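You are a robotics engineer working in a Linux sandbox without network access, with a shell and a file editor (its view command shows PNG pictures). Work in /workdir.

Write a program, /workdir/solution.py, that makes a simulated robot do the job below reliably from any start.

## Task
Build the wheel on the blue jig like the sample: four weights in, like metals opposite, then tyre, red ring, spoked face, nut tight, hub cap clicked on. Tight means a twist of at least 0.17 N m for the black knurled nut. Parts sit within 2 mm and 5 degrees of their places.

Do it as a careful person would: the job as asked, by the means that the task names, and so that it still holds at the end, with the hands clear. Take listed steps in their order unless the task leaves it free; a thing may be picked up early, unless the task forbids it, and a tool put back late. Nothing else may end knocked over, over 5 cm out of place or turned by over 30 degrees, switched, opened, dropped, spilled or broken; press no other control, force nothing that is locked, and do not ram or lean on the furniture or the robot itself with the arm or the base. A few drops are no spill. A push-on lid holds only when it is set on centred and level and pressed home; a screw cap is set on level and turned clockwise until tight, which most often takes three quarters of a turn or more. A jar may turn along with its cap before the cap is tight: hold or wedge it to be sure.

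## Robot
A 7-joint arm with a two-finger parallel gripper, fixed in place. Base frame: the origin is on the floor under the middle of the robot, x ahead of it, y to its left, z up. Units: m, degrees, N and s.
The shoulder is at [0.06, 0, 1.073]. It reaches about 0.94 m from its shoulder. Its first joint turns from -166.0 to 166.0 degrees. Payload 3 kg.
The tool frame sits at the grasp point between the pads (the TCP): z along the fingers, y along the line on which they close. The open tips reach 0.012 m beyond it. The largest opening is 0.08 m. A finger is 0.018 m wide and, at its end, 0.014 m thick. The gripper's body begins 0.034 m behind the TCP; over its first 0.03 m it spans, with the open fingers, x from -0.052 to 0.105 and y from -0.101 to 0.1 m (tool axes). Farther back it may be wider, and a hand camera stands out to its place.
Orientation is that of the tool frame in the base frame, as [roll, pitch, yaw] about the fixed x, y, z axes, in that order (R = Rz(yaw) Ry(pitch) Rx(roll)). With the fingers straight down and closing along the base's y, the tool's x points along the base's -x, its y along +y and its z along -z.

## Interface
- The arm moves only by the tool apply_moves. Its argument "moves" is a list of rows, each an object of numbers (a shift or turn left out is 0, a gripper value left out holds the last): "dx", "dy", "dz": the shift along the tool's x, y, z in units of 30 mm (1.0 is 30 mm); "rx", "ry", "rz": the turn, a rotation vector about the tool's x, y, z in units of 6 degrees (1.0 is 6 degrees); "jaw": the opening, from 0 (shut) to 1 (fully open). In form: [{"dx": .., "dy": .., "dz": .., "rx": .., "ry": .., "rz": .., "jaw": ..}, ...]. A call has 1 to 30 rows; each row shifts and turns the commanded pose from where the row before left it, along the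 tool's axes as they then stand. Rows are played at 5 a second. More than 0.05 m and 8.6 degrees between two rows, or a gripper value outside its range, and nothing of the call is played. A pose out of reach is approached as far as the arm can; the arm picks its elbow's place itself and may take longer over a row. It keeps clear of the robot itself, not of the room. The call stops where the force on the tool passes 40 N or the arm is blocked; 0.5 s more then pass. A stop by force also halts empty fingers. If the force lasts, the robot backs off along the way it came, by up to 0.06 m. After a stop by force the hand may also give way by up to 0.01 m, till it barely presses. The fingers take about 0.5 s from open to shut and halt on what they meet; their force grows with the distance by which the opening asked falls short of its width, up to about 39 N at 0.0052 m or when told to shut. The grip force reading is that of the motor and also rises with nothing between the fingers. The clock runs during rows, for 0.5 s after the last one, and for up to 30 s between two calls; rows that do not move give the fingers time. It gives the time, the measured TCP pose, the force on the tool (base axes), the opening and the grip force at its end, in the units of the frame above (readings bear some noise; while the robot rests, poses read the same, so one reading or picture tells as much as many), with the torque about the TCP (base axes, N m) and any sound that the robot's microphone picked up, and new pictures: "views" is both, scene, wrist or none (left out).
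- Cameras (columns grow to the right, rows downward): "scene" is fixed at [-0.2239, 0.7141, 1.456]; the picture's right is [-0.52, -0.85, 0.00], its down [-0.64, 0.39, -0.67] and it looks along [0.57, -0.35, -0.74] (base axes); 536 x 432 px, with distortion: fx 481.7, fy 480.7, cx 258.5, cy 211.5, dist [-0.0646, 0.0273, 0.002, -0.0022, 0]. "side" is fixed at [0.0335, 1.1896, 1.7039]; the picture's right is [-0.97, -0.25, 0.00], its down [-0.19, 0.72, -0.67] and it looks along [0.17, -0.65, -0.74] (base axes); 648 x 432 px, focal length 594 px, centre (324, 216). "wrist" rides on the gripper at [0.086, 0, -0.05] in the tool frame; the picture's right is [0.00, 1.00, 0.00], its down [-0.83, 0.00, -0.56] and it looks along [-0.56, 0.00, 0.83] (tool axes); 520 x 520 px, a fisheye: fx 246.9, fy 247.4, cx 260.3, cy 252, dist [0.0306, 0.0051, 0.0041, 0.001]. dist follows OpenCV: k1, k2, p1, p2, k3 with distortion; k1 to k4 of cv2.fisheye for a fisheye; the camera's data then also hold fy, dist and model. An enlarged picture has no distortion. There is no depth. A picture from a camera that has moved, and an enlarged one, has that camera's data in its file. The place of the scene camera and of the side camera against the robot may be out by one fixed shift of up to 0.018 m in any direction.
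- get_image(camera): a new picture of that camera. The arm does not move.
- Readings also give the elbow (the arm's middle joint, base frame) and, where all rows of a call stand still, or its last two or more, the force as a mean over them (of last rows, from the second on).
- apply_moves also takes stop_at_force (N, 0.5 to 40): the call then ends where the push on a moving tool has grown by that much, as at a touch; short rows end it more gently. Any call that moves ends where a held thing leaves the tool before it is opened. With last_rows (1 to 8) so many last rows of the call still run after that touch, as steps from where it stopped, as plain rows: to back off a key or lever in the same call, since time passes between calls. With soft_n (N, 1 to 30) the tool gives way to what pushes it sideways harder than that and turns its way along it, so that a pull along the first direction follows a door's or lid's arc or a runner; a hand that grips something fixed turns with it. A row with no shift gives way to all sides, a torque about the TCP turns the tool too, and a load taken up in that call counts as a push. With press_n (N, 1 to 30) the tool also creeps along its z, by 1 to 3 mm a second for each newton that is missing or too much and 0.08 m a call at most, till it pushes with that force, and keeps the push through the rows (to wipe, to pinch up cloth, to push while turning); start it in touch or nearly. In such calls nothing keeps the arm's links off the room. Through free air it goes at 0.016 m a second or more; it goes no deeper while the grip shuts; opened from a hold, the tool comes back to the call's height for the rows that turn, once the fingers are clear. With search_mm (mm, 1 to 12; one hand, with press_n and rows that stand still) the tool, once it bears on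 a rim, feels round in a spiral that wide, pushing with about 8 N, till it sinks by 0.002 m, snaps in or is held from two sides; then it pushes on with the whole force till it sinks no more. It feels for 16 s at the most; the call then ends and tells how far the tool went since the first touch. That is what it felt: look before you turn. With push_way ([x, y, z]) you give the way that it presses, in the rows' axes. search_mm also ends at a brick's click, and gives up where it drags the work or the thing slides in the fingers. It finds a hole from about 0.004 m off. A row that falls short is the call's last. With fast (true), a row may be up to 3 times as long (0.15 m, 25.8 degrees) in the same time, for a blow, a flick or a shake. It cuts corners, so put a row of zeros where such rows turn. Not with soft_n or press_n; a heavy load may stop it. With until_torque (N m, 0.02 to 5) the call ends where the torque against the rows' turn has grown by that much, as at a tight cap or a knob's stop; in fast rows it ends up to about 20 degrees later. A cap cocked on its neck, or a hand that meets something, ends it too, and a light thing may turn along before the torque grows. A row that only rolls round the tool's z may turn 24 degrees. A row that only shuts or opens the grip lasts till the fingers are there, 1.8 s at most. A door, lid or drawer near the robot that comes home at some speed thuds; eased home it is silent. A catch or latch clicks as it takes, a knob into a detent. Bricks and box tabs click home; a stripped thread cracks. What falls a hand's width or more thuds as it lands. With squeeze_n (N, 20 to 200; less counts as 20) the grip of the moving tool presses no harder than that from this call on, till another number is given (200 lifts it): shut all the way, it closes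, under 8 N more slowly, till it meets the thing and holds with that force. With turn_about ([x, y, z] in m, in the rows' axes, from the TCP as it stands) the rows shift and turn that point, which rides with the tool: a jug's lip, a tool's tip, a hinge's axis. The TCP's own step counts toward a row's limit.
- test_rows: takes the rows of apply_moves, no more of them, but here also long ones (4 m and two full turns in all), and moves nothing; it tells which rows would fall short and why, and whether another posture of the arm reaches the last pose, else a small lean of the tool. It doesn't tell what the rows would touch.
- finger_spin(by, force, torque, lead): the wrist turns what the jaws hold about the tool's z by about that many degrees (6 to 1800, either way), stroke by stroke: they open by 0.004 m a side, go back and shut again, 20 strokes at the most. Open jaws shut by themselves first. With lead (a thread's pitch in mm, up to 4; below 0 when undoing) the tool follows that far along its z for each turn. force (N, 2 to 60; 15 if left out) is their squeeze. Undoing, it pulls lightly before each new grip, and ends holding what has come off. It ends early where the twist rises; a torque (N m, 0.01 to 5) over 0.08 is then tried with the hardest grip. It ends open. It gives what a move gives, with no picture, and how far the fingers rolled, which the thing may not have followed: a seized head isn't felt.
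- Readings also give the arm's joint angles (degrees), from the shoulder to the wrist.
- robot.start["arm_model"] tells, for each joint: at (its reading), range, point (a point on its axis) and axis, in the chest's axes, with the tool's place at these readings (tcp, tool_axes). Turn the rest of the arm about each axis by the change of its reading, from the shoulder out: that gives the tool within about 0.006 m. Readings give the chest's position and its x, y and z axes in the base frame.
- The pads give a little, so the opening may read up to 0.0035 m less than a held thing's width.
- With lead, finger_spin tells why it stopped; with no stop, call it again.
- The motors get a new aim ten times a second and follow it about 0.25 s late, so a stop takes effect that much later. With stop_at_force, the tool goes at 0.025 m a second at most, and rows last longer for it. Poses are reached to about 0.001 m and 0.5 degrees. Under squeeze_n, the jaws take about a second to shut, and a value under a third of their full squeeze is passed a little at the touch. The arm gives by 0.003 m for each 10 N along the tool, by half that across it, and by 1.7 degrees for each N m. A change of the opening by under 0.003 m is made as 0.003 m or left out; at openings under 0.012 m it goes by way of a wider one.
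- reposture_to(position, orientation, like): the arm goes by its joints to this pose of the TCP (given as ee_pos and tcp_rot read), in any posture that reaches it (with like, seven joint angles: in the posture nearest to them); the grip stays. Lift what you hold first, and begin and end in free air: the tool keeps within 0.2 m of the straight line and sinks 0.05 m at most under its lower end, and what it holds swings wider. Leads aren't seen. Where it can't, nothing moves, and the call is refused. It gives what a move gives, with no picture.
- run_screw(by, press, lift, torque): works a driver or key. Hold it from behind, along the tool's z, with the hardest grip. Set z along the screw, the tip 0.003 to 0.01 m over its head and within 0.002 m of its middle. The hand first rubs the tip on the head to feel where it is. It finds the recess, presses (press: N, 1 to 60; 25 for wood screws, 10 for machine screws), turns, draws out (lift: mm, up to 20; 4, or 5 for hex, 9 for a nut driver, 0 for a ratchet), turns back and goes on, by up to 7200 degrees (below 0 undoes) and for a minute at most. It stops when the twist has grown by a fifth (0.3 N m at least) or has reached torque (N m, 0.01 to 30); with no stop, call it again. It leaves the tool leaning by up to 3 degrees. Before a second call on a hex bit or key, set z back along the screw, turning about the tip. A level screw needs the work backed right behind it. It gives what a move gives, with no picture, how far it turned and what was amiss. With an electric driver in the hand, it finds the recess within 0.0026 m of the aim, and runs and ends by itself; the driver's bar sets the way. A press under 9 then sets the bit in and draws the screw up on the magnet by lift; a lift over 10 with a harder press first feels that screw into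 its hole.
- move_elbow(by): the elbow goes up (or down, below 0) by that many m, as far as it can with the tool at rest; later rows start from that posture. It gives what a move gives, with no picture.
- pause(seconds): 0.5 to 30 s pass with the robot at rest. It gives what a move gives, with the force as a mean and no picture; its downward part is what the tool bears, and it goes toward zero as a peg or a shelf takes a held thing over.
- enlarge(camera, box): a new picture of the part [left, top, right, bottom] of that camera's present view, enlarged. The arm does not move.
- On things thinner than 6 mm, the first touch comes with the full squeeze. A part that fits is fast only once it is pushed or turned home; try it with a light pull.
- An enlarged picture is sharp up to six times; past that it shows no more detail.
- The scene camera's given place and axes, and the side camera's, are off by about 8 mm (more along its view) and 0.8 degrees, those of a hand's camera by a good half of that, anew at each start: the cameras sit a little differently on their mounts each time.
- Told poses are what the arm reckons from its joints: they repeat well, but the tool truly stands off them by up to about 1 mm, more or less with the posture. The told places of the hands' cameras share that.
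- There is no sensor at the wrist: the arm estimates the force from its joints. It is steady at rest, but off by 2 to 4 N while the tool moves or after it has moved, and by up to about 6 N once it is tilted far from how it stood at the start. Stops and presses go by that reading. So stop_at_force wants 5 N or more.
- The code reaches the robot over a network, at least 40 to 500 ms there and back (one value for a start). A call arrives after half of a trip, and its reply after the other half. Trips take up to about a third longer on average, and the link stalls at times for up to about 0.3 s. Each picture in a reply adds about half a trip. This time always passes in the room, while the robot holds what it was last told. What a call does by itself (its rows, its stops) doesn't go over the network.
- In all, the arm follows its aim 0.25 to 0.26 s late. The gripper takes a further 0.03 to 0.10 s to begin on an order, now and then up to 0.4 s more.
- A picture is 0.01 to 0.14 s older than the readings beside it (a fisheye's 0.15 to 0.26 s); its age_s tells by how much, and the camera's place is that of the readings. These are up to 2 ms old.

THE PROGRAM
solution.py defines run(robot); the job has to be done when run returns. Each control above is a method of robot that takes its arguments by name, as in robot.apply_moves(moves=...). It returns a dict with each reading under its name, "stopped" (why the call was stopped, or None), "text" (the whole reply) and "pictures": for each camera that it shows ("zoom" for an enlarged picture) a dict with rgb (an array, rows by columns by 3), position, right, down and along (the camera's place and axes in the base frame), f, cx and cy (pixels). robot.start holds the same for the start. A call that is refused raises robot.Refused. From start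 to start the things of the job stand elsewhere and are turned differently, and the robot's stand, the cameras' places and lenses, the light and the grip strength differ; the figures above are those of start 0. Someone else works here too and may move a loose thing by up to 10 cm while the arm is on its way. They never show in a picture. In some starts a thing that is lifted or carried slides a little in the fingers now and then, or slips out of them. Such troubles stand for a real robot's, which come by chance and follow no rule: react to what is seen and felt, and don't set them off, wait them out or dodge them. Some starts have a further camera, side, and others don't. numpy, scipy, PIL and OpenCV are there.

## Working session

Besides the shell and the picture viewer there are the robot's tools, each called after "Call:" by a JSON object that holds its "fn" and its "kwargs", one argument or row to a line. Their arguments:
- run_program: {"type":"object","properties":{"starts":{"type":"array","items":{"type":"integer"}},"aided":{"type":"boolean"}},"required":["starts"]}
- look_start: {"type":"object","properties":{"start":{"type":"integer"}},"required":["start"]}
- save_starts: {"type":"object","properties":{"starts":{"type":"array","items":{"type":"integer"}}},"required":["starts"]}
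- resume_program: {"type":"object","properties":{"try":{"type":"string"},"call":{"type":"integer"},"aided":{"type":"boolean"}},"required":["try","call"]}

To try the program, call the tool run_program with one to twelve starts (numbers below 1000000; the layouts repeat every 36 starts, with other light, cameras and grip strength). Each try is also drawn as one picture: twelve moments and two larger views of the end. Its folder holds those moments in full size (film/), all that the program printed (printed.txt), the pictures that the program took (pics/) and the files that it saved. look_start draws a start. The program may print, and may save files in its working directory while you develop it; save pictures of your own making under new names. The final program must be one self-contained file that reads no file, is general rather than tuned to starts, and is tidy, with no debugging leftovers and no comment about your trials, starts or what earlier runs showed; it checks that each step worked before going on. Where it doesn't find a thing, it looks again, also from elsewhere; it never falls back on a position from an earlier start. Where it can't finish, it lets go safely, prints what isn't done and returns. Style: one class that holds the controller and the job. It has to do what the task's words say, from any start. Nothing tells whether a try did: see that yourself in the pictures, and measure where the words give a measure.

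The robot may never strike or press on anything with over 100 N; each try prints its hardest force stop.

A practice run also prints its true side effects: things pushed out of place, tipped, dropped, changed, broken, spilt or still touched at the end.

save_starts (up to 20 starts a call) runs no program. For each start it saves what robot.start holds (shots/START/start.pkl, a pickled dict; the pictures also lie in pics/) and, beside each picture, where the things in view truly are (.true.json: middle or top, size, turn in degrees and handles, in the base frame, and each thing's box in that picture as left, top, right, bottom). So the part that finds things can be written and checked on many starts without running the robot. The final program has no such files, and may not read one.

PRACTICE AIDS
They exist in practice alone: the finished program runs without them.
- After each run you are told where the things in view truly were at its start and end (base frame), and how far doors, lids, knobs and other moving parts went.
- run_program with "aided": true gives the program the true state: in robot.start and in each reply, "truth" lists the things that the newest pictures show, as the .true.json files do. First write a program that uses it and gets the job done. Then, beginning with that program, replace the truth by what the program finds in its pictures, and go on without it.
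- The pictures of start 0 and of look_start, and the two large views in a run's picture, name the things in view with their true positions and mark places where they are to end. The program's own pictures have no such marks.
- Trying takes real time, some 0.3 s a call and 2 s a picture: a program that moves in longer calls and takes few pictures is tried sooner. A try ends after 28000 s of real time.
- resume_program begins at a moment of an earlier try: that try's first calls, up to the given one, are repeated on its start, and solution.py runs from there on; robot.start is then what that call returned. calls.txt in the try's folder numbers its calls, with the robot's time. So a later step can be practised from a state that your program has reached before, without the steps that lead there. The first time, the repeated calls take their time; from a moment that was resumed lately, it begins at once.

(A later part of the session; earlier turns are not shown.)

Call:
{"fn": "run_program", "kwargs": {
  "starts": [6,8,27,26,33,29],
  "aided": true
}}

```text
start 6: the program ran to its end; ended at 70 s after 42 calls; force stops 0; side effects: none; picture: runs/009_start6/film.png
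truly, at the start (base frame, m): brass wheel weight middle [0.043, 0.732, 0.763], turned 5.0 degrees; brass wheel weight middle [0.201, 0.483, 0.763], turned -30.0 degrees; steel wheel weight middle [0.227, 0.681, 0.756], turned -176.0 degrees; steel wheel weight middle [0.259, 0.489, 0.763], turned 69.0 degrees; knobbly crawler tyre middle [0.274, 0.568, 0.768], turned 2.0 degrees; red bead ring middle [0.083, 0.65, 0.754], turned -140.0 degrees; spoked wheel face middle [0.173, 0.558, 0.754], turned -16.0 degrees; black knurled nut middle [0.168, 0.803, 0.757], turned 101.0 degrees; yellow hub cap middle [0.511, 0.552, 0.755], turned -109.0 degrees
truly, at the end (base frame, m): brass wheel weight middle [0.043, 0.732, 0.763], turned 5.0 degrees; brass wheel weight middle [0.201, 0.483, 0.763], turned -30.0 degrees; steel wheel weight middle [0.227, 0.681, 0.756], turned -176.0 degrees; steel wheel weight middle [0.259, 0.489, 0.763], turned 69.0 degrees; knobbly crawler tyre middle [0.274, 0.568, 0.768], turned 2.0 degrees; red bead ring middle [0.083, 0.65, 0.754], turned -140.0 degrees; spoked wheel face middle [0.173, 0.558, 0.754], turned -16.0 degrees; black knurled nut middle [0.168, 0.803, 0.757], turned 101.0 degrees; yellow hub cap middle [0.511, 0.552, 0.755], turned -109.0 degrees; sample sign middle [0.56, 0.625, 0.763], turned 0.0 degrees; grey rim barrel middle [0.395, 0.67, 0.799], turned 0.0 degrees; finished sample wheel middle [0.56, 0.72, 0.788], turned 0.0 degrees; parts scale tare button middle [0.555, 0.834, 0.769], slid to -0.0 (shut 0.0, open 0.002); wooden weight block middle [0.25, 0.722, 0.756], turned -3.0 degrees; steel parts dish middle [0.28, 0.835, 0.771], turned 0.0 degrees; parts scale middle [0.5, 0.92, 0.759], turned 0.0 degrees
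truly, parts that move: steering wheel turns from 0 (shut) to 35 (open) degrees: -0 at the start, -0 to -0 on the way, -0 at the end; brake knob turns from -120 (shut) to 120 (open) degrees: -0 at the start, -0 to -0 on the way, -0 at the end; steering rate knob turns from -120 (shut) to 120 (open) degrees: -0 at the start, -0 to -0 on the way, -0 at the end; throttle rate knob turns from -120 (shut) to 120 (open) degrees: -0 at the start, -0 to -0 on the way, -0 at the end; steering trim knob turns from -120 (shut) to 120 (open) degrees: -0 at the start, -0 to -0 on the way, -0 at the end; throttle trim knob turns from -120 (shut) to 120 (open) degrees: -0 at the start, -0 to -0 on the way, -0 at the end; parts scale tare button slides from 0 (shut) to 2 (open) mm: -0 at the start, -0 to -0 on the way, -0 at the end; top amber parts case right latch turns from 0 (shut) to 90 (open) degrees: -0 at the start, -0 to -0 on the way, -0 at the end
[0.388 0.656 0.758] 0.84926856
rep 4.6 err [0.8 0.1 0.4] F [1.3, -0.7, 0.3] T [0.16, 0.27, 0.11] 0.08  [104.9, 12.0, -1.6, 118.6, 0.8, 49.3, -0.6]
survey 22.1 err [-0.5  0.5  0.3] F [1.7, 0.3, 0.4] T [-0.01, 0.26, 0.1] 0.08  [98.6, 49.2, -8.9, 59.2, 7.0, 72.1, -2.8]
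cal 24.9 err [ 0.3  0.4 -0.6] F [0.7, -1.9, 0.4] T [0.33, 0.1, 0.07] 0.08  [80.0, 29.5, -19.4, 95.7, 11.2, 56.8, -6.9]
cal 27.4 err [ 0.4  0.5 -0.4] F [-0.4, 0.2, 1.4] T [0.18, -0.01, -0.03] 0.08  [76.4, 47.4, -17.5, 78.8, 15.4, 56.3, -8.0]
cal 30.8 err [ 0.3  0.1 -0.5] F [1.4, 0.8, 0.5] T [-0.1, 0.15, 0.08] 0.08  [64.7, 45.7, -1.6, 79.5, 1.2, 54.7, -90.3]
cal 34.1 err [ 0.4 -0.1  0.2] F [-0.4, 0.5, -0.2] T [-0.16, 0.13, -0.06] 0.08  [50.3, 40.0, 15.0, 94.4, -15.3, 37.2, -170.9]
cal 36.8 err [0.2 0.7 0.2] F [0.6, -1.1, 2.0] T [0.01, 0.44, 0.05] 0.08  [61.6, 33.7, -1.8, 117.6, -22.7, -6.6, -159.5]
survey 45.8 err [0.1 1.5 0. ] F [0.4, -1.1, 0.5] T [0.16, 0.2, 0.06] 0.08  [76.9, 44.6, 18.2, 86.2, -26.5, 22.6, -163.7]
brass  47.9 err [0.2 1.1 0.1] F [-0.1, 0.0, 1.5] T [0.15, 0.11, 0.09] 0.08  [75.1, 48.9, 22.0, 79.0, -20.2, 55.9, -169.5]
red be 50.5 err [ 0.1  1.2 -0.1] F [1.2, 2.2, 0.3] T [-0.2, 0.38, -0.1] 0.08  [67.7, 35.0, 22.3, 103.4, -17.9, 45.2, -168.8]
black  53.0 err [ 0.1  1.1 -0.2] F [0.2, -0.6, 0.6] T [0.0, 0.02, 0.07] 0.08  [67.6, 48.0, 17.4, 86.7, -24.3, 27.6, -165.5]
spoked 55.8 err [0.1 0.6 0.3] F [0.9, 1.2, 0.4] T [-0.19, 0.21, 0.04] 0.08  [56.7, 23.0, 21.6, 122.9, -14.0, 36.2, -170.5]
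steel  58.4 err [ 0.3  0.4 -0.2] F [1.4, -1.1, 1.0] T [0.08, 0.14, 0.03] 0.08  [60.1, 42.6, 19.7, 89.5, -17.0, 50.9, -170.6]
brass  61.2 err [0.3 0.6 0.4] F [1.6, 1.5, 0.1] T [0.17, 0.28, -0.05] 0.08  [50.7, 14.0, 22.0, 136.8, -10.4, 30.4, -172.7]
knobbl 63.7 err [ 0.   0.8 -0.1] F [0.9, -0.9, -0.2] T [0.16, 0.31, 0.22] 0.08  [50.9, 27.6, 19.0, 114.5, -13.8, 40.0, -170.7]
steel  66.1 err [-0.3  0.9  0.3] F [0.5, -0.6, 1.3] T [0.16, 0.15, 0.01] 0.08  [48.5, 17.0, 18.8, 131.7, -10.4, 32.5, -172.5]
yellow 68.9 err [0.  0.5 0. ] F [1.3, -0.3, 1.1] T [0.03, 0.21, 0.0] 0.08  [42.7, 43.2, 10.1, 86.1, -8.9, 51.5, -175.0]

start 8: the program ran to its end; ended at 62 s after 42 calls; force stops 0; side effects: none; picture: runs/009_start8/film.png
truly, at the start (base frame, m): brass wheel weight middle [0.21, 0.672, 0.763], turned -139.0 degrees; brass wheel weight middle [0.134, 0.513, 0.763], turned -141.0 degrees; steel wheel weight middle [0.187, 0.64, 0.763], turned 153.0 degrees; steel wheel weight middle [0.308, 0.708, 0.767], turned 0.0 degrees; knobbly crawler tyre middle [0.236, 0.543, 0.768], turned 10.0 degrees; red bead ring middle [0.064, 0.587, 0.754], turned -149.0 degrees; spoked wheel face middle [0.135, 0.705, 0.754], turned -25.0 degrees; black knurled nut middle [0.416, 0.745, 0.757], turned 15.0 degrees; yellow hub cap middle [0.427, 0.559, 0.755], turned -132.0 degrees
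truly, at the end (base frame, m): brass wheel weight middle [0.21, 0.672, 0.763], turned -139.0 degrees; brass wheel weight middle [0.134, 0.513, 0.763], turned -141.0 degrees; steel wheel weight middle [0.187, 0.64, 0.763], turned 153.0 degrees; steel wheel weight middle [0.308, 0.708, 0.767], turned 0.0 degrees; knobbly crawler tyre middle [0.236, 0.543, 0.768], turned 10.0 degrees; red bead ring middle [0.064, 0.587, 0.754], turned -149.0 degrees; spoked wheel face middle [0.135, 0.705, 0.754], turned -25.0 degrees; black knurled nut middle [0.416, 0.745, 0.757], turned 15.0 degrees; yellow hub cap middle [0.427, 0.559, 0.755], turned -132.0 degrees; grey rim barrel middle [0.395, 0.67, 0.799], turned 0.0 degrees; sample sign middle [0.56, 0.625, 0.763], turned 0.0 degrees; finished sample wheel middle [0.56, 0.72, 0.788], turned 0.0 degrees; wooden weight block middle [0.257, 0.708, 0.756], turned 0.0 degrees; parts scale tare button middle [0.555, 0.834, 0.769], slid to -0.0 (shut 0.0, open 0.002); steel parts dish middle [0.28, 0.835, 0.771], turned 0.0 degrees; parts scale middle [0.5, 0.92, 0.759], turned 0.0 degrees
truly, parts that move: steering wheel turns from 0 (shut) to 35 (open) degrees: -0 at the start, -0 to -0 on the way, -0 at the end; brake knob turns from -120 (shut) to 120 (open) degrees: -0 at the start, -0 to -0 on the way, -0 at the end; steering rate knob turns from -120 (shut) to 120 (open) degrees: -0 at the start, -0 to -0 on the way, -0 at the end; throttle rate knob turns from -120 (shut) to 120 (open) degrees: -0 at the start, -0 to -0 on the way, -0 at the end; steering trim knob turns from -120 (shut) to 120 (open) degrees: -0 at the start, -0 to -0 on the way, -0 at the end; throttle trim knob turns from -120 (shut) to 120 (open) degrees: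 -0 at the start, -0 to -0 on the way, -0 at the end; parts scale tare button slides from 0 (shut) to 2 (open) mm: -0 at the start, -0 to -0 on the way, -0 at the end; top amber parts case right latch turns from 0 (shut) to 90 (open) degrees: -0 at the start, -0 to -0 on the way, -0 at the end
[0.384 0.668 0.758] 1.1209468
rep 4.0 err [ 0.1 -0.1  0.2] F [-1.3, 0.5, -1.0] T [-0.21, -0.13, -0.03] 0.0801  [104.3, 12.1, -0.3, 118.6, 0.3, 49.3, -0.6]
survey 19.6 err [-0.2  0.7 -0.1] F [-0.5, 1.1, -0.2] T [-0.04, -0.03, -0.1] 0.0801  [98.9, 49.1, -8.2, 59.4, 6.6, 71.9, -2.6]
cal 22.1 err [-0.3  0.5 -0.2] F [-2.0, -0.4, -1.5] T [0.0, -0.21, 0.14] 0.0801  [80.9, 31.2, -20.0, 93.0, 11.9, 58.0, -6.9]
cal 24.4 err [-0.2  0.5 -0.2] F [0.6, -0.7, -0.9] T [-0.02, 0.04, 0.05] 0.0801  [75.7, 48.9, -16.2, 75.6, 14.5, 57.5, -7.1]
cal 27.5 err [-0.1  0.8 -0.1] F [-0.1, 0.5, -0.6] T [-0.02, -0.03, 0.1] 0.0801  [65.3, 47.6, -1.6, 76.0, 1.5, 56.2, -90.8]
cal 30.6 err [0.3 0.5 0.4] F [-0.7, 0.2, 0.7] T [-0.17, -0.05, 0.06] 0.0801  [51.6, 41.6, 14.7, 91.3, -15.2, 39.0, -171.1]
cal 32.9 err [-0.   0.5  0.2] F [0.7, 0.6, -0.1] T [-0.2, 0.01, -0.21] 0.0801  [60.8, 34.8, -0.6, 115.4, -26.3, -5.6, -156.6]
survey 40.9 err [0.5 0.8 0. ] F [0.0, -0.5, -2.3] T [-0.01, 0.03, -0.13] 0.0801  [77.1, 44.6, 18.7, 86.3, -27.7, 22.4, -162.8]
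red be 43.1 err [0.3 1.  0.2] F [0.8, 0.9, -0.5] T [0.0, 0.0, 0.02] 0.0801  [64.9, 26.2, 24.9, 118.8, -17.4, 38.5, -168.2]
spoked 45.4 err [ 0.6  0.4 -0.3] F [-0.1, -0.8, 0.6] T [0.06, -0.06, -0.07] 0.0801  [66.6, 44.5, 21.7, 86.8, -19.1, 52.5, -169.6]
brass  48.0 err [ 0.7  1.2 -0.2] F [-0.7, 0.6, -1.2] T [-0.07, 0.09, 0.03] 0.0801  [54.7, 16.8, 26.0, 133.4, -14.0, 32.3, -170.4]
steel  50.2 err [0.1 0.7 0. ] F [1.4, -0.1, -1.0] T [-0.05, 0.1, -0.1] 0.0801  [60.3, 34.8, 20.2, 103.2, -16.0, 44.8, -170.0]
brass  52.3 err [ 0.   0.6 -0.1] F [-1.0, -1.0, -0.5] T [-0.03, -0.26, -0.15] 0.0801  [60.9, 40.4, 19.5, 93.4, -16.4, 49.0, -170.5]
knobbl 54.6 err [-0.1  0.8  0.2] F [-0.3, -1.3, -1.3] T [0.01, -0.01, -0.09] 0.0801  [52.4, 22.6, 19.6, 122.4, -12.7, 36.9, -171.3]
steel  57.0 err [ 0.2  0.3 -0.4] F [0.2, -0.2, -1.1] T [0.0, -0.02, -0.07] 0.0801  [58.7, 48.4, 16.2, 78.6, -15.1, 52.0, -172.3]
black  59.3 err [0.  0.9 0.4] F [-0.1, 0.6, -0.1] T [-0.32, -0.1, -0.13] 0.0801  [53.5, 47.6, 12.3, 88.2, -20.0, 20.3, -167.5]
yellow 61.6 err [-0.4  0.9  0.1] F [0.4, 0.9, -0.7] T [0.0, 0.04, -0.08] 0.0801  [44.5, 36.2, 13.8, 99.1, -11.4, 46.0, -172.9]

start 27: the program ran to its end; ended at 52 s after 42 calls; force stops 0; side effects: none; picture: runs/009_start27/film.png
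truly, at the start (base frame, m): brass wheel weight middle [0.312, 0.684, 0.763], turned 133.0 degrees; brass wheel weight middle [0.346, 0.623, 0.763], turned -21.0 degrees; steel wheel weight middle [0.381, 0.709, 0.763], turned 151.0 degrees; steel wheel weight middle [0.458, 0.758, 0.767], turned 0.0 degrees; knobbly crawler tyre middle [0.421, 0.629, 0.768], turned 5.0 degrees; red bead ring middle [0.273, 0.574, 0.754], turned -64.0 degrees; spoked wheel face middle [0.288, 0.749, 0.754], turned 60.0 degrees; black knurled nut middle [0.235, 0.68, 0.757], turned -94.0 degrees; yellow hub cap middle [0.374, 0.542, 0.755], turned -100.0 degrees
truly, at the end (base frame, m): brass wheel weight middle [0.312, 0.684, 0.763], turned 133.0 degrees; brass wheel weight middle [0.346, 0.623, 0.763], turned -21.0 degrees; steel wheel weight middle [0.381, 0.709, 0.763], turned 151.0 degrees; steel wheel weight middle [0.458, 0.758, 0.767], turned 0.0 degrees; knobbly crawler tyre middle [0.421, 0.629, 0.768], turned 5.0 degrees; red bead ring middle [0.273, 0.574, 0.754], turned -64.0 degrees; spoked wheel face middle [0.288, 0.749, 0.754], turned 60.0 degrees; black knurled nut middle [0.235, 0.68, 0.757], turned -94.0 degrees; yellow hub cap middle [0.374, 0.542, 0.755], turned -100.0 degrees; wooden weight block middle [0.407, 0.758, 0.756], turned 0.0 degrees; grey rim barrel middle [0.545, 0.72, 0.799], turned 0.0 degrees; fresh cell middle [0.248, 0.85, 0.759], turned 0.0 degrees; fresh cell middle [0.229, 0.85, 0.759], turned 0.0 degrees; cell tray middle [0.22, 0.85, 0.759], turned 0.0 degrees; steel parts dish middle [0.43, 0.885, 0.771], turned 0.0 degrees; fresh cell middle [0.211, 0.85, 0.759], turned 0.0 degrees
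truly, parts that move: throttle trigger turns from 0 (shut) to 22 (open) degrees: 0 at the start, 0 to 0 on the way, 0 at the end; brake knob turns from -120 (shut) to 120 (open) degrees: -0 at the start, -0 to -0 on the way, -0 at the end; parts scale tare button slides from 0 (shut) to 2 (open) mm: -0 at the start, -0 to -0 on the way, -0 at the end; throttle rate knob turns from -120 (shut) to 120 (open) degrees: -0 at the start, -0 to -0 on the way, -0 at the end; steering rate knob turns from -120 (shut) to 120 (open) degrees: -0 at the start, -0 to -0 on the way, -0 at the end; throttle trim knob turns from -120 (shut) to 120 (open) degrees: -0 at the start, -0 to -0 on the way, -0 at the end; steering trim knob turns from -120 (shut) to 120 (open) degrees: -0 at the start, -0 to -0 on the way, -0 at the end
[0.524 0.7   0.758] 0.6957616
rep 4.1 err [ 0.8  0.1 -0.1] F [1.1, -0.5, 0.3] T [0.03, 0.14, 0.08] 0.0799  [93.9, 12.1, 2.6, 118.7, -1.0, 49.2, 0.5]
survey 18.0 err [-0.3  0.8  0. ] F [1.0, 1.0, 0.5] T [-0.08, 0.19, 0.03] 0.0799  [88.7, 48.8, -3.8, 59.7, 2.8, 71.5, -0.8]
cal 20.3 err [-0.2 -0.2 -0.1] F [1.3, 1.3, -0.2] T [-0.21, 0.2, 0.07] 0.0799  [64.0, 52.9, -13.9, 54.9, 11.4, 73.2, -4.3]
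cal 21.9 err [0.3 0.3 0.4] F [-0.8, 0.0, 1.3] T [-0.06, 0.06, -0.02] 0.0799  [61.7, 66.0, -12.0, 43.4, 11.5, 71.3, -3.5]
cal 24.5 err [-0.2  0.  -0.2] F [0.0, -1.6, 0.1] T [0.07, 0.06, 0.01] 0.0799  [55.8, 65.3, 1.7, 43.9, -1.8, 70.7, -89.2]
cal 27.1 err [-0.2  0.2  0.1] F [-0.5, 0.5, 0.3] T [-0.06, -0.1, 0.02] 0.0799  [50.3, 64.1, 12.3, 50.0, -12.8, 57.0, -175.6]
cal 29.1 err [0.2 0.6 0.4] F [-1.8, 0.1, 0.4] T [-0.26, -0.16, -0.18] 0.0799  [49.1, 47.8, 6.6, 91.3, -20.3, 6.5, -165.0]
survey 35.7 err [-0.5  0.6  0.7] F [0.7, 0.0, 1.1] T [-0.16, 0.22, -0.02] 0.0799  [71.0, 44.2, 16.9, 86.6, -24.9, 22.0, -164.4]
black  37.4 err [-0.1  0.5  0.2] F [1.1, 0.8, 1.3] T [-0.12, 0.08, 0.05] 0.0799  [61.1, 42.3, 17.7, 89.5, -15.2, 50.5, -171.6]
spoked 39.0 err [ 0.8 -0.2  0.1] F [-0.2, -0.4, 0.7] T [-0.12, 0.11, -0.03] 0.0799  [60.4, 47.1, 15.7, 84.3, -18.0, 38.1, -169.9]
brass  40.5 err [0.1 0.4 0.6] F [-0.3, 0.7, 0.9] T [-0.11, 0.06, -0.03] 0.0799  [57.2, 47.0, 16.6, 80.7, -14.9, 54.4, -172.1]
red be 42.4 err [0.  0.4 0.5] F [-0.2, 0.8, 0.7] T [-0.11, -0.12, 0.05] 0.0799  [52.8, 28.3, 17.5, 113.4, -12.8, 40.1, -171.6]
steel  44.2 err [ 0.8 -0.2  0.4] F [-1.0, -0.2, 1.2] T [-0.23, -0.05, 0.02] 0.0799  [55.0, 46.7, 13.2, 84.0, -14.2, 39.2, -172.4]
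brass  45.8 err [0.5 0.5 0. ] F [1.1, 0.4, 0.7] T [-0.15, 0.17, 0.02] 0.0799  [52.5, 39.1, 15.0, 94.3, -12.9, 48.2, -172.3]
steel  47.7 err [ 0.4  0.5 -0.1] F [-1.5, -0.1, 1.7] T [-0.3, 0.07, -0.15] 0.0799  [54.5, 49.6, 7.4, 88.4, -21.3, 8.1, -164.5]
knobbl 49.7 err [-0.4  0.3  0.4] F [0.6, 1.6, -0.5] T [-0.22, 0.13, 0.05] 0.0799  [49.3, 45.7, 14.2, 81.9, -12.7, 54.1, -173.4]
yellow 51.6 err [0.2 0.8 0.5] F [2.0, 0.5, 1.7] T [-0.19, 0.16, 0.07] 0.0799  [46.1, 30.0, 14.6, 109.9, -10.9, 41.5, -172.9]

start 26: the program ran to its end; ended at 50 s after 42 calls; force stops 0; side effects: none; picture: runs/009_start26/film.png
truly, at the start (base frame, m): brass wheel weight middle [0.176, 0.633, 0.763], turned -76.0 degrees; brass wheel weight middle [0.308, 0.839, 0.763], turned -169.0 degrees; steel wheel weight middle [0.23, 0.684, 0.763], turned 44.0 degrees; steel wheel weight middle [0.275, 0.629, 0.763], turned -176.0 degrees; knobbly crawler tyre middle [0.308, 0.711, 0.768], turned 177.0 degrees; red bead ring middle [0.168, 0.777, 0.754], turned -108.0 degrees; spoked wheel face middle [0.332, 0.606, 0.754], turned 138.0 degrees; black knurled nut middle [0.065, 0.73, 0.757], turned 141.0 degrees; yellow hub cap middle [0.209, 0.644, 0.755], turned 7.0 degrees
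truly, at the end (base frame, m): brass wheel weight middle [0.176, 0.633, 0.763], turned -76.0 degrees; brass wheel weight middle [0.308, 0.839, 0.763], turned -169.0 degrees; steel wheel weight middle [0.23, 0.684, 0.763], turned 44.0 degrees; steel wheel weight middle [0.275, 0.629, 0.763], turned -176.0 degrees; knobbly crawler tyre middle [0.308, 0.711, 0.768], turned 177.0 degrees; red bead ring middle [0.168, 0.777, 0.754], turned -108.0 degrees; spoked wheel face middle [0.332, 0.606, 0.754], turned 138.0 degrees; black knurled nut middle [0.065, 0.73, 0.757], turned 141.0 degrees; yellow hub cap middle [0.209, 0.644, 0.755], turned 7.0 degrees; grey rim barrel middle [0.445, 0.77, 0.799], turned 0.0 degrees; wooden weight block middle [0.307, 0.808, 0.756], turned 0.0 degrees; sample sign middle [0.61, 0.725, 0.763], turned 0.0 degrees; steel parts dish middle [0.33, 0.935, 0.771], turned 0.0 degrees; finished sample wheel middle [0.61, 0.82, 0.788], turned 0.0 degrees; fresh cell middle [0.148, 0.9, 0.759], turned 0.0 degrees; fresh cell middle [0.129, 0.9, 0.759], turned 0.0 degrees
truly, parts that move: throttle trigger turns from 0 (shut) to 22 (open) degrees: 0 at the start, 0 to 0 on the way, 0 at the end; parts scale tare button slides from 0 (shut) to 2 (open) mm: -0 at the start, -0 to -0 on the way, -0 at the end; brake knob turns from -120 (shut) to 120 (open) degrees: -0 at the start, -0 to -0 on the way, -0 at the end; steering rate knob turns from -120 (shut) to 120 (open) degrees: -0 at the start, -0 to -0 on the way, -0 at the end
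[0.444 0.772 0.758] 0.63456833
rep 3.6 err [-0.1 -0.   0.2] F [-2.7, -1.8, 2.2] T [0.24, -0.25, -0.05] 0.0802  [104.6, 12.1, -1.1, 118.6, 0.4, 49.3, -0.3]
survey 16.7 err [ 0.1  0.9 -0.2] F [-1.8, -1.8, 1.5] T [0.16, -0.15, -0.1] 0.0802  [98.7, 49.3, -9.0, 59.1, 7.2, 72.1, -2.7]
cal 19.0 err [ 0.5  0.1 -0. ] F [-0.3, -1.2, 1.5] T [0.13, 0.02, -0.2] 0.0802  [68.6, 59.7, -11.9, 42.3, 10.4, 78.7, -3.1]
cal 20.5 err [0.2 0.8 0.2] F [0.0, -0.6, 1.4] T [-0.11, -0.05, -0.1] 0.0802  [70.1, 66.9, -15.5, 42.4, 15.0, 72.0, -4.3]
cal 23.1 err [-0.2 -0.1  0.3] F [-2.6, -2.2, 1.9] T [0.18, -0.29, -0.2] 0.0802  [64.4, 65.6, -1.8, 43.4, 1.4, 71.0, -90.1]
cal 25.7 err [ 0.8  0.7 -0.5] F [-1.2, -0.8, 1.8] T [0.09, -0.12, -0.2] 0.0802  [58.5, 68.8, 12.1, 41.3, -12.6, 60.8, -176.3]
cal 27.8 err [-0.1  0.7 -0. ] F [-0.9, -2.5, 2.3] T [0.11, -0.13, -0.33] 0.0802  [58.6, 51.2, 5.0, 84.7, -14.0, 9.6, -169.9]
survey 34.3 err [0.  1.2 0. ] F [-0.8, 1.3, 2.8] T [-0.28, -0.17, -0.3] 0.0802  [81.0, 43.7, 13.3, 86.9, -19.7, 20.9, -167.6]
black  36.0 err [-0.4  0.6  0.1] F [-0.3, 1.6, 3.2] T [-0.18, -0.07, -0.21] 0.0802  [77.3, 47.2, 16.3, 80.4, -14.8, 54.3, -172.2]
red be 37.9 err [ 0.2  0.8 -0.1] F [-2.1, -0.6, 3.8] T [-0.04, -0.21, -0.27] 0.0802  [71.8, 46.7, 12.7, 84.6, -14.6, 36.9, -171.9]
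brass  39.7 err [ 0.1  1.1 -0.1] F [-1.7, -0.4, 2.6] T [0.08, -0.27, -0.08] 0.0802  [66.5, 32.5, 14.2, 105.6, -11.1, 43.2, -173.0]
yellow 41.2 err [0.3 0.6 0. ] F [1.5, -1.0, 2.1] T [0.11, 0.12, -0.22] 0.0802  [64.9, 35.0, 13.4, 101.2, -11.1, 45.0, -173.1]
steel  42.8 err [ 0.3  0.8 -0.1] F [-2.4, -1.8, 1.1] T [0.07, -0.28, -0.18] 0.0802  [65.3, 42.2, 13.2, 88.4, -11.5, 50.7, -173.6]
brass  44.7 err [-0.1  0.7 -0.3] F [-0.3, -2.0, 2.7] T [0.08, -0.18, -0.33] 0.0802  [67.2, 52.6, 6.5, 83.0, -16.7, 10.0, -168.7]
steel  46.7 err [ 0.   0.9 -0.2] F [0.9, -2.4, 2.3] T [0.19, 0.15, -0.18] 0.0802  [60.4, 35.5, 12.1, 100.2, -9.9, 45.3, -173.9]
knobbl 48.3 err [ 0.6  0.3 -0.6] F [-0.3, -3.2, 1.1] T [0.22, -0.02, -0.17] 0.0802  [61.7, 47.4, 12.0, 79.6, -11.5, 50.0, -174.0]
spoked 50.2 err [ 0.1  0.5 -0.4] F [-0.9, 0.6, 2.6] T [-0.11, -0.06, -0.21] 0.0802  [56.5, 35.2, 10.5, 100.4, -8.7, 45.1, -174.5]

start 33: the program ran to its end; ended at 48 s after 42 calls; force stops 0; side effects: none; picture: runs/009_start33/film.png
truly, at the start (base frame, m): brass wheel weight middle [0.324, 0.597, 0.763], turned 53.0 degrees; brass wheel weight middle [0.323, 0.682, 0.763], turned -128.0 degrees; steel wheel weight middle [0.273, 0.664, 0.763], turned -25.0 degrees; steel wheel weight middle [0.429, 0.686, 0.763], turned -45.0 degrees; knobbly crawler tyre middle [0.438, 0.544, 0.768], turned 1.0 degrees; red bead ring middle [0.259, 0.485, 0.754], turned -112.0 degrees; spoked wheel face middle [0.266, 0.609, 0.754], turned 173.0 degrees; black knurled nut middle [0.559, 0.727, 0.757], turned -89.0 degrees; yellow hub cap middle [0.357, 0.519, 0.755], turned -81.0 degrees; wooden weight block middle [0.407, 0.658, 0.756], turned 0.0 degrees; grey rim barrel middle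 [0.545, 0.62, 0.799], turned 0.0 degrees
truly, at the end (base frame, m): brass wheel weight middle [0.324, 0.597, 0.763], turned 53.0 degrees; brass wheel weight middle [0.323, 0.682, 0.763], turned -128.0 degrees; steel wheel weight middle [0.273, 0.664, 0.763], turned -25.0 degrees; steel wheel weight middle [0.429, 0.686, 0.763], turned -45.0 degrees; knobbly crawler tyre middle [0.438, 0.544, 0.768], turned 1.0 degrees; red bead ring middle [0.259, 0.485, 0.754], turned -112.0 degrees; spoked wheel face middle [0.266, 0.609, 0.754], turned 173.0 degrees; black knurled nut middle [0.559, 0.727, 0.757], turned -89.0 degrees; yellow hub cap middle [0.357, 0.519, 0.755], turned -81.0 degrees; grey rim barrel middle [0.545, 0.62, 0.799], turned 0.0 degrees; wooden weight block middle [0.407, 0.658, 0.756], turned 0.0 degrees; steel parts dish middle [0.43, 0.785, 0.771], turned 0.0 degrees; sample sign middle [0.71, 0.575, 0.763], turned 0.0 degrees; fresh cell middle [0.248, 0.75, 0.759], turned 0.0 degrees; finished sample wheel middle [0.71, 0.67, 0.788], turned 0.0 degrees; fresh cell middle [0.229, 0.75, 0.759], turned 0.0 degrees
truly, parts that move: brake knob turns from -120 (shut) to 120 (open) degrees: -0 at the start, -0 to -0 on the way, -0 at the end; steering rate knob turns from -120 (shut) to 120 (open) degrees: -0 at the start, -0 to -0 on the way, -0 at the end; throttle rate knob turns from -120 (shut) to 120 (open) degrees: -0 at the start, -0 to -0 on the way, -0 at the end; steering trim knob turns from -120 (shut) to 120 (open) degrees: -0 at the start, -0 to -0 on the way, -0 at the end; throttle trim knob turns from -120 (shut) to 120 (open) degrees: -0 at the start, -0 to -0 on the way, -0 at the end; parts scale tare button slides from 0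 (shut) to 2 (open) mm: -0 at the start, -0 to -0 on the way, -0 at the end; top amber parts case right latch turns from 0 (shut) to 90 (open) degrees: -0 at the start, -0 to -0 on the way, -0 at the end
[0.524 0.612 0.758] 0.928561
rep 2.9 err [-0.7 -0.3 -0.2] F [-0.1, -0.3, 0.6] T [-0.05, 0.01, -0.09] 0.0799  [89.3, 12.1, 3.7, 118.6, -1.0, 49.2, 0.9]
survey 15.6 err [ 0.2  0.4 -0.2] F [-1.6, -1.4, 1.0] T [0.05, -0.08, 0.07] 0.0799  [85.2, 48.8, -4.1, 59.5, 3.3, 71.8, -1.2]
cal 17.9 err [0.4 0.1 0.1] F [-1.1, 0.0, 0.3] T [-0.4, -0.07, -0.16] 0.0799  [65.7, 35.4, -16.4, 85.5, 11.0, 60.6, -6.0]
cal 19.5 err [ 0.3  0.5 -0.3] F [-0.4, -0.8, 0.5] T [-0.05, 0.13, -0.06] 0.0799  [61.2, 54.7, -13.4, 64.5, 12.5, 62.1, -5.4]
cal 22.0 err [ 0.1  0.3 -0.1] F [0.2, -0.9, 1.5] T [0.1, 0.02, -0.13] 0.0799  [52.0, 53.5, 1.3, 65.4, -1.3, 60.8, -89.6]
cal 24.5 err [ 0.7  0.8 -0.1] F [-1.0, -1.6, 1.9] T [0.09, -0.23, -0.08] 0.0799  [39.9, 46.4, 16.3, 83.4, -16.7, 42.3, -171.0]
cal 26.2 err [ 0.2  0.7 -0. ] F [-1.5, -3.4, 3.0] T [0.08, -0.04, -0.21] 0.0799  [44.4, 38.3, 4.2, 108.1, -37.4, -1.5, -148.4]
survey 32.5 err [ 0.4  0.6 -0.1] F [-2.3, -3.7, 1.8] T [0.1, -0.24, -0.33] 0.0799  [59.6, 46.7, 26.7, 85.4, -38.0, 25.0, -156.9]
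steel  34.1 err [-0.3  0.9  0.3] F [-0.8, -1.5, 0.8] T [-0.12, 0.18, -0.02] 0.0799  [48.6, 44.2, 28.9, 90.3, -25.2, 51.9, -166.0]
spoked 35.6 err [ 0.2  0.4 -0.1] F [-1.3, -0.5, 0.8] T [0.04, 0.07, -0.07] 0.0799  [43.3, 35.9, 30.5, 105.3, -24.7, 45.3, -164.7]
brass  37.4 err [ 0.6  0.4 -0.3] F [-0.6, 1.5, 0.2] T [-0.06, -0.1, -0.04] 0.0799  [48.4, 50.2, 27.9, 79.3, -25.4, 56.7, -167.3]
red be 39.4 err [0.5 0.5 0.1] F [-0.7, -0.2, 1.2] T [-0.09, -0.13, -0.11] 0.0799  [33.1, 18.9, 33.4, 132.0, -19.2, 33.5, -166.6]
brass  41.0 err [ 0.3  0.5 -0.1] F [0.2, -0.3, 0.8] T [-0.11, 0.03, -0.13] 0.0799  [39.8, 37.1, 29.3, 102.7, -24.1, 46.5, -165.1]
steel  42.7 err [0.3 0.2 0.3] F [-0.4, -2.9, 0.4] T [0.29, -0.12, 0.08] 0.0799  [42.9, 49.0, 23.9, 83.3, -26.3, 41.1, -165.7]
yellow 44.4 err [ 0.1  0.7 -0.2] F [-0.8, 0.2, 0.2] T [-0.28, 0.04, 0.09] 0.0799  [31.1, 29.0, 29.8, 116.1, -21.5, 40.3, -166.0]
black  46.3 err [-0.1  0.4  0.3] F [-3.1, -3.4, 2.9] T [0.02, -0.34, -0.14] 0.0799  [42.1, 55.3, 15.3, 79.1, -34.1, 13.9, -157.7]
knobbl 48.2 err [0.5 0.7 0. ] F [0.2, 0.0, 1.6] T [-0.28, 0.15, 0.02] 0.0799  [32.2, 37.3, 25.9, 100.5, -21.2, 46.9, -167.2]

start 29: the program ran to its end; ended at 61 s after 42 calls; force stops 0; side effects: none; picture: runs/009_start29/film.png
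truly, at the start (base frame, m): brass wheel weight middle [0.565, 0.26, 0.763], turned -171.0 degrees; brass wheel weight middle [0.618, 0.32, 0.763], turned 58.0 degrees; steel wheel weight middle [0.557, 0.125, 0.763], turned -132.0 degrees; steel wheel weight middle [0.642, 0.265, 0.763], turned 95.0 degrees; knobbly crawler tyre middle [0.608, 0.051, 0.768], turned -14.0 degrees; red bead ring middle [0.606, 0.214, 0.754], turned -56.0 degrees; spoked wheel face middle [0.498, 0.291, 0.754], turned 179.0 degrees; black knurled nut middle [0.686, 0.175, 0.757], turned 34.0 degrees; yellow hub cap middle [0.538, 0.177, 0.755], turned 28.0 degrees; brake knob middle [0.454, 0.629, 0.909], turned to -0.0 degrees (shut -120.0, open 120.0); steering rate knob middle [0.449, 0.651, 0.919], turned to -0.0 degrees (shut -120.0, open 120.0); throttle rate knob middle [0.467, 0.655, 0.919], turned to -0.0 degrees (shut -120.0, open 120.0); steering trim knob middle [0.443, 0.673, 0.929], turned to -0.0 degrees (shut -120.0, open 120.0); throttle trim knob middle [0.462, 0.677, 0.929], turned to -0.0 degrees (shut -120.0, open 120.0); transmitter middle [0.45, 0.689, 0.846], turned -76.0 degrees; throttle trigger middle [0.442, 0.716, 0.871], turned to 0.0 degrees (shut 0.0, open 22.0)
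truly, at the end (base frame, m): brass wheel weight middle [0.565, 0.26, 0.763], turned -171.0 degrees; brass wheel weight middle [0.618, 0.32, 0.763], turned 58.0 degrees; steel wheel weight middle [0.557, 0.125, 0.763], turned -132.0 degrees; steel wheel weight middle [0.642, 0.265, 0.763], turned 95.0 degrees; knobbly crawler tyre middle [0.608, 0.051, 0.768], turned -14.0 degrees; red bead ring middle [0.606, 0.214, 0.754], turned -56.0 degrees; spoked wheel face middle [0.498, 0.291, 0.754], turned 179.0 degrees; black knurled nut middle [0.686, 0.175, 0.757], turned 34.0 degrees; yellow hub cap middle [0.538, 0.177, 0.755], turned 28.0 degrees; grey rim barrel middle [0.788, 0.088, 0.799], turned -45.0 degrees; wooden weight block middle [0.718, 0.213, 0.756], turned -45.0 degrees; sample sign middle [0.873, -0.06, 0.763], turned -45.0 degrees; steel parts dish middle [0.824, 0.286, 0.771], turned -45.0 degrees; finished sample wheel middle [0.94, 0.007, 0.788], turned -45.0 degrees; fresh cell middle [0.671, 0.39, 0.759], turned -45.0 degrees; fresh cell middle [0.657, 0.403, 0.759], turned -45.0 degrees
truly, parts that move: brake knob turns from -120 (shut) to 120 (open) degrees: -0 at the start, -0 to -0 on the way, -0 at the end; steering rate knob turns from -120 (shut) to 120 (open) degrees: -0 at the start, -0 to -0 on the way, -0 at the end; throttle rate knob turns from -120 (shut) to 120 (open) degrees: -0 at the start, -0 to -0 on the way, -0 at the end; steering trim knob turns from -120 (shut) to 120 (open) degrees: -0 at the start, -0 to -0 on the way, -0 at the end; throttle trim knob turns from -120 (shut) to 120 (open) degrees: -0 at the start, -0 to -0 on the way, -0 at the end; throttle trigger turns from 0 (shut) to 22 (open) degrees: 0 at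 the start, 0 to 0 on the way, 0 at the end; steering wheel turns from 0 (shut) to 35 (open) degrees: -0 at the start, -0 to -0 on the way, -0 at the end; parts scale tare button slides from 0 (shut) to 2 (open) mm: -0 at the start, -0 to -0 on the way, -0 at the end
[0.788 0.076 0.758] 0.4331891
rep 3.3 err [-0.1 -0.3  0.3] F [-1.8, 1.1, -0.8] T [-0.17, -0.31, 0.05] 0.0801  [48.3, 12.1, -2.4, 118.5, 0.6, 49.6, -0.3]
survey 18.9 err [0.2 0.3 0.5] F [-0.2, -0.3, -0.1] T [0.13, 0.02, -0.16] 0.0801  [41.4, 49.0, -9.2, 59.5, 7.4, 72.0, -2.9]
cal 21.4 err [0.1 0.  0. ] F [-0.7, -1.4, 0.0] T [0.17, -0.21, -0.05] 0.0801  [23.4, 29.2, -20.4, 96.3, 11.7, 56.5, -7.1]
cal 23.7 err [0.7 0.5 0.2] F [0.0, 0.3, 0.6] T [-0.02, -0.14, 0.09] 0.0801  [18.7, 46.9, -17.0, 79.5, 14.9, 55.7, -7.7]
cal 26.8 err [0.8 0.2 0.1] F [-1.2, -0.2, -0.2] T [0.08, -0.07, 0.02] 0.0801  [7.2, 45.5, -1.6, 79.6, 1.2, 54.9, -90.6]
cal 29.9 err [0.7 0.8 0.1] F [-1.6, -1.0, 0.4] T [0.08, -0.13, -0.06] 0.0801  [-7.8, 40.0, 15.8, 94.6, -16.3, 37.2, -170.2]
cal 32.2 err [0.5 0.4 0.2] F [-0.7, 0.3, -0.2] T [0.06, -0.25, -0.03] 0.0801  [4.2, 33.6, -2.2, 117.9, -25.0, -7.1, -157.7]
survey 40.4 err [0.7 0.1 0.7] F [-0.6, -1.3, 0.2] T [0.23, -0.03, 0.07] 0.0801  [18.8, 44.6, 18.8, 86.4, -27.1, 22.5, -163.3]
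spoked 42.8 err [0.9 0.4 0.3] F [-0.2, 1.7, 0.5] T [-0.22, 0.05, -0.11] 0.0801  [3.0, 18.3, 29.5, 131.9, -16.5, 33.0, -168.2]
brass  45.1 err [1.  0.1 0. ] F [-1.6, 2.2, -0.3] T [-0.11, -0.32, 0.11] 0.0801  [8.3, 34.1, 23.4, 105.4, -18.6, 44.3, -168.2]
brass  47.1 err [0.7 0.  0.1] F [-0.8, 1.0, -2.2] T [-0.03, -0.06, -0.06] 0.0801  [2.2, 23.5, 24.9, 122.9, -16.4, 36.8, -168.8]
steel  49.2 err [0.4 0.1 0.2] F [0.8, -0.1, -0.3] T [0.02, -0.05, -0.02] 0.0801  [3.6, 33.3, 22.5, 106.5, -17.9, 43.7, -168.5]
red be 51.3 err [ 0.4 -0.2  0. ] F [0.0, -0.4, -0.6] T [0.12, 0.01, 0.0] 0.0801  [-1.5, 25.7, 23.0, 119.0, -16.2, 38.3, -168.9]
yellow 53.3 err [1.  0.1 0.2] F [-0.9, -1.7, -0.7] T [0.23, -0.07, 0.04] 0.0801  [-6.1, 15.4, 25.4, 135.2, -12.9, 31.4, -170.7]
black  55.6 err [ 0.8 -0.1  0. ] F [-0.7, 2.7, -0.2] T [-0.21, -0.18, -0.07] 0.0801  [-1.9, 34.3, 19.2, 103.7, -15.5, 44.7, -170.4]
steel  58.0 err [ 0.9 -0.3  0.1] F [0.1, -1.1, 1.6] T [0.08, 0.02, 0.09] 0.0801  [-9.4, 15.5, 22.6, 134.6, -11.6, 31.7, -172.0]
knobbl 60.2 err [ 0.9 -0.  -0.1] F [0.4, 2.4, -1.3] T [-0.21, -0.03, -0.13] 0.0801  [-13.7, 19.7, 18.6, 127.1, -10.9, 34.6, -172.4]
```

```bash
cd /workdir && cat mont.py && cat > t8.py <<'E'
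import pickle,sys
from mont import mont
from PIL import Image
import numpy as np
s=sys.argv[1]
D=pickle.load(open(f'runs/009_start{s}/data.pkl','rb'))
ims=[p['rgb'] for p,_ in D['survey']]
def grid(ims,cols,size):
    rows=(len(ims)+cols-1)//cols
    out=Image.new('RGB',(cols*size,rows*size))
    for i,a in enumerate(ims): out.paste(Image.fromarray(a).resize((size,size),Image.LANCZOS),((i%cols)*size,(i//cols)*size))
    return out
grid(ims,4,400).save('tmp/a.png')
grid([p['rgb'] for p in D['cal']]+[z['rgb'] for _,z,_ in D['close']],5,320).save('tmp/b.png')
print([ (k,v) for k,v in D['cal'][0].items() if k!='rgb'])
print([ (k,v) for k,v in D['survey'][0][0].items() if k!='rgb'])
E
python3 t8.py 6
```

```text
import sys, cv2, numpy as np
def mont(files,out,cols=3,size=None):
    ims=[]
    for f in files:
        im=cv2.imread(f) if isinstance(f,str) else f
        if size: im=cv2.resize(im,(size,int(size*im.shape[0]/im.shape[1])),interpolation=cv2.INTER_AREA if size<im.shape[1] else cv2.INTER_CUBIC)
        if isinstance(f,str): cv2.putText(im,f.split('/')[-1][:-4],(4,16),0,0.5,(0,255,255),1)
        ims.append(im)
    H=max(i.shape[0] for i in ims); W=max(i.shape[1] for i in ims)
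    rows=(len(ims)+cols-1)//cols
    M=np.zeros((rows*H,cols*W,3),np.uint8)
    for k,im in enumerate(ims):
        M[k//cols*H:k//cols*H+im.shape[0],k%cols*W:k%cols*W+im.shape[1]]=im
    cv2.imwrite(out,M)
if __name__=='__main__':
    mont(sys.argv[4:],sys.argv[1],int(sys.argv[2]),int(sys.argv[3]) or None)
[('position', array([0.3239, 0.5258, 1.0098])), ('right', array([-8.967e-01,  4.427e-01, -1.000e-04])), ('down', array([0.3665, 0.7425, 0.5606])), ('along', array([ 0.2483,  0.5027, -0.828 ])), ('f', 1291.6), ('cx', 264.4), ('cy', 246.1), ('age_s', 0.226)]
[('position', array([-0.0539,  0.48  ,  1.0205])), ('right', array([-0.9727, -0.2322,  0.0061])), ('down', array([-0.1885,  0.8044,  0.5634])), ('along', array([-0.1357,  0.5469, -0.8261])), ('f', 246.9), ('cx', 260.3), ('cy', 252.0), ('fy', 247.4), ('dist', array([0.0306, 0.0051, 0.0041, 0.001 ])), ('model', 'fisheye'), ('age_s', 0.245)]
```

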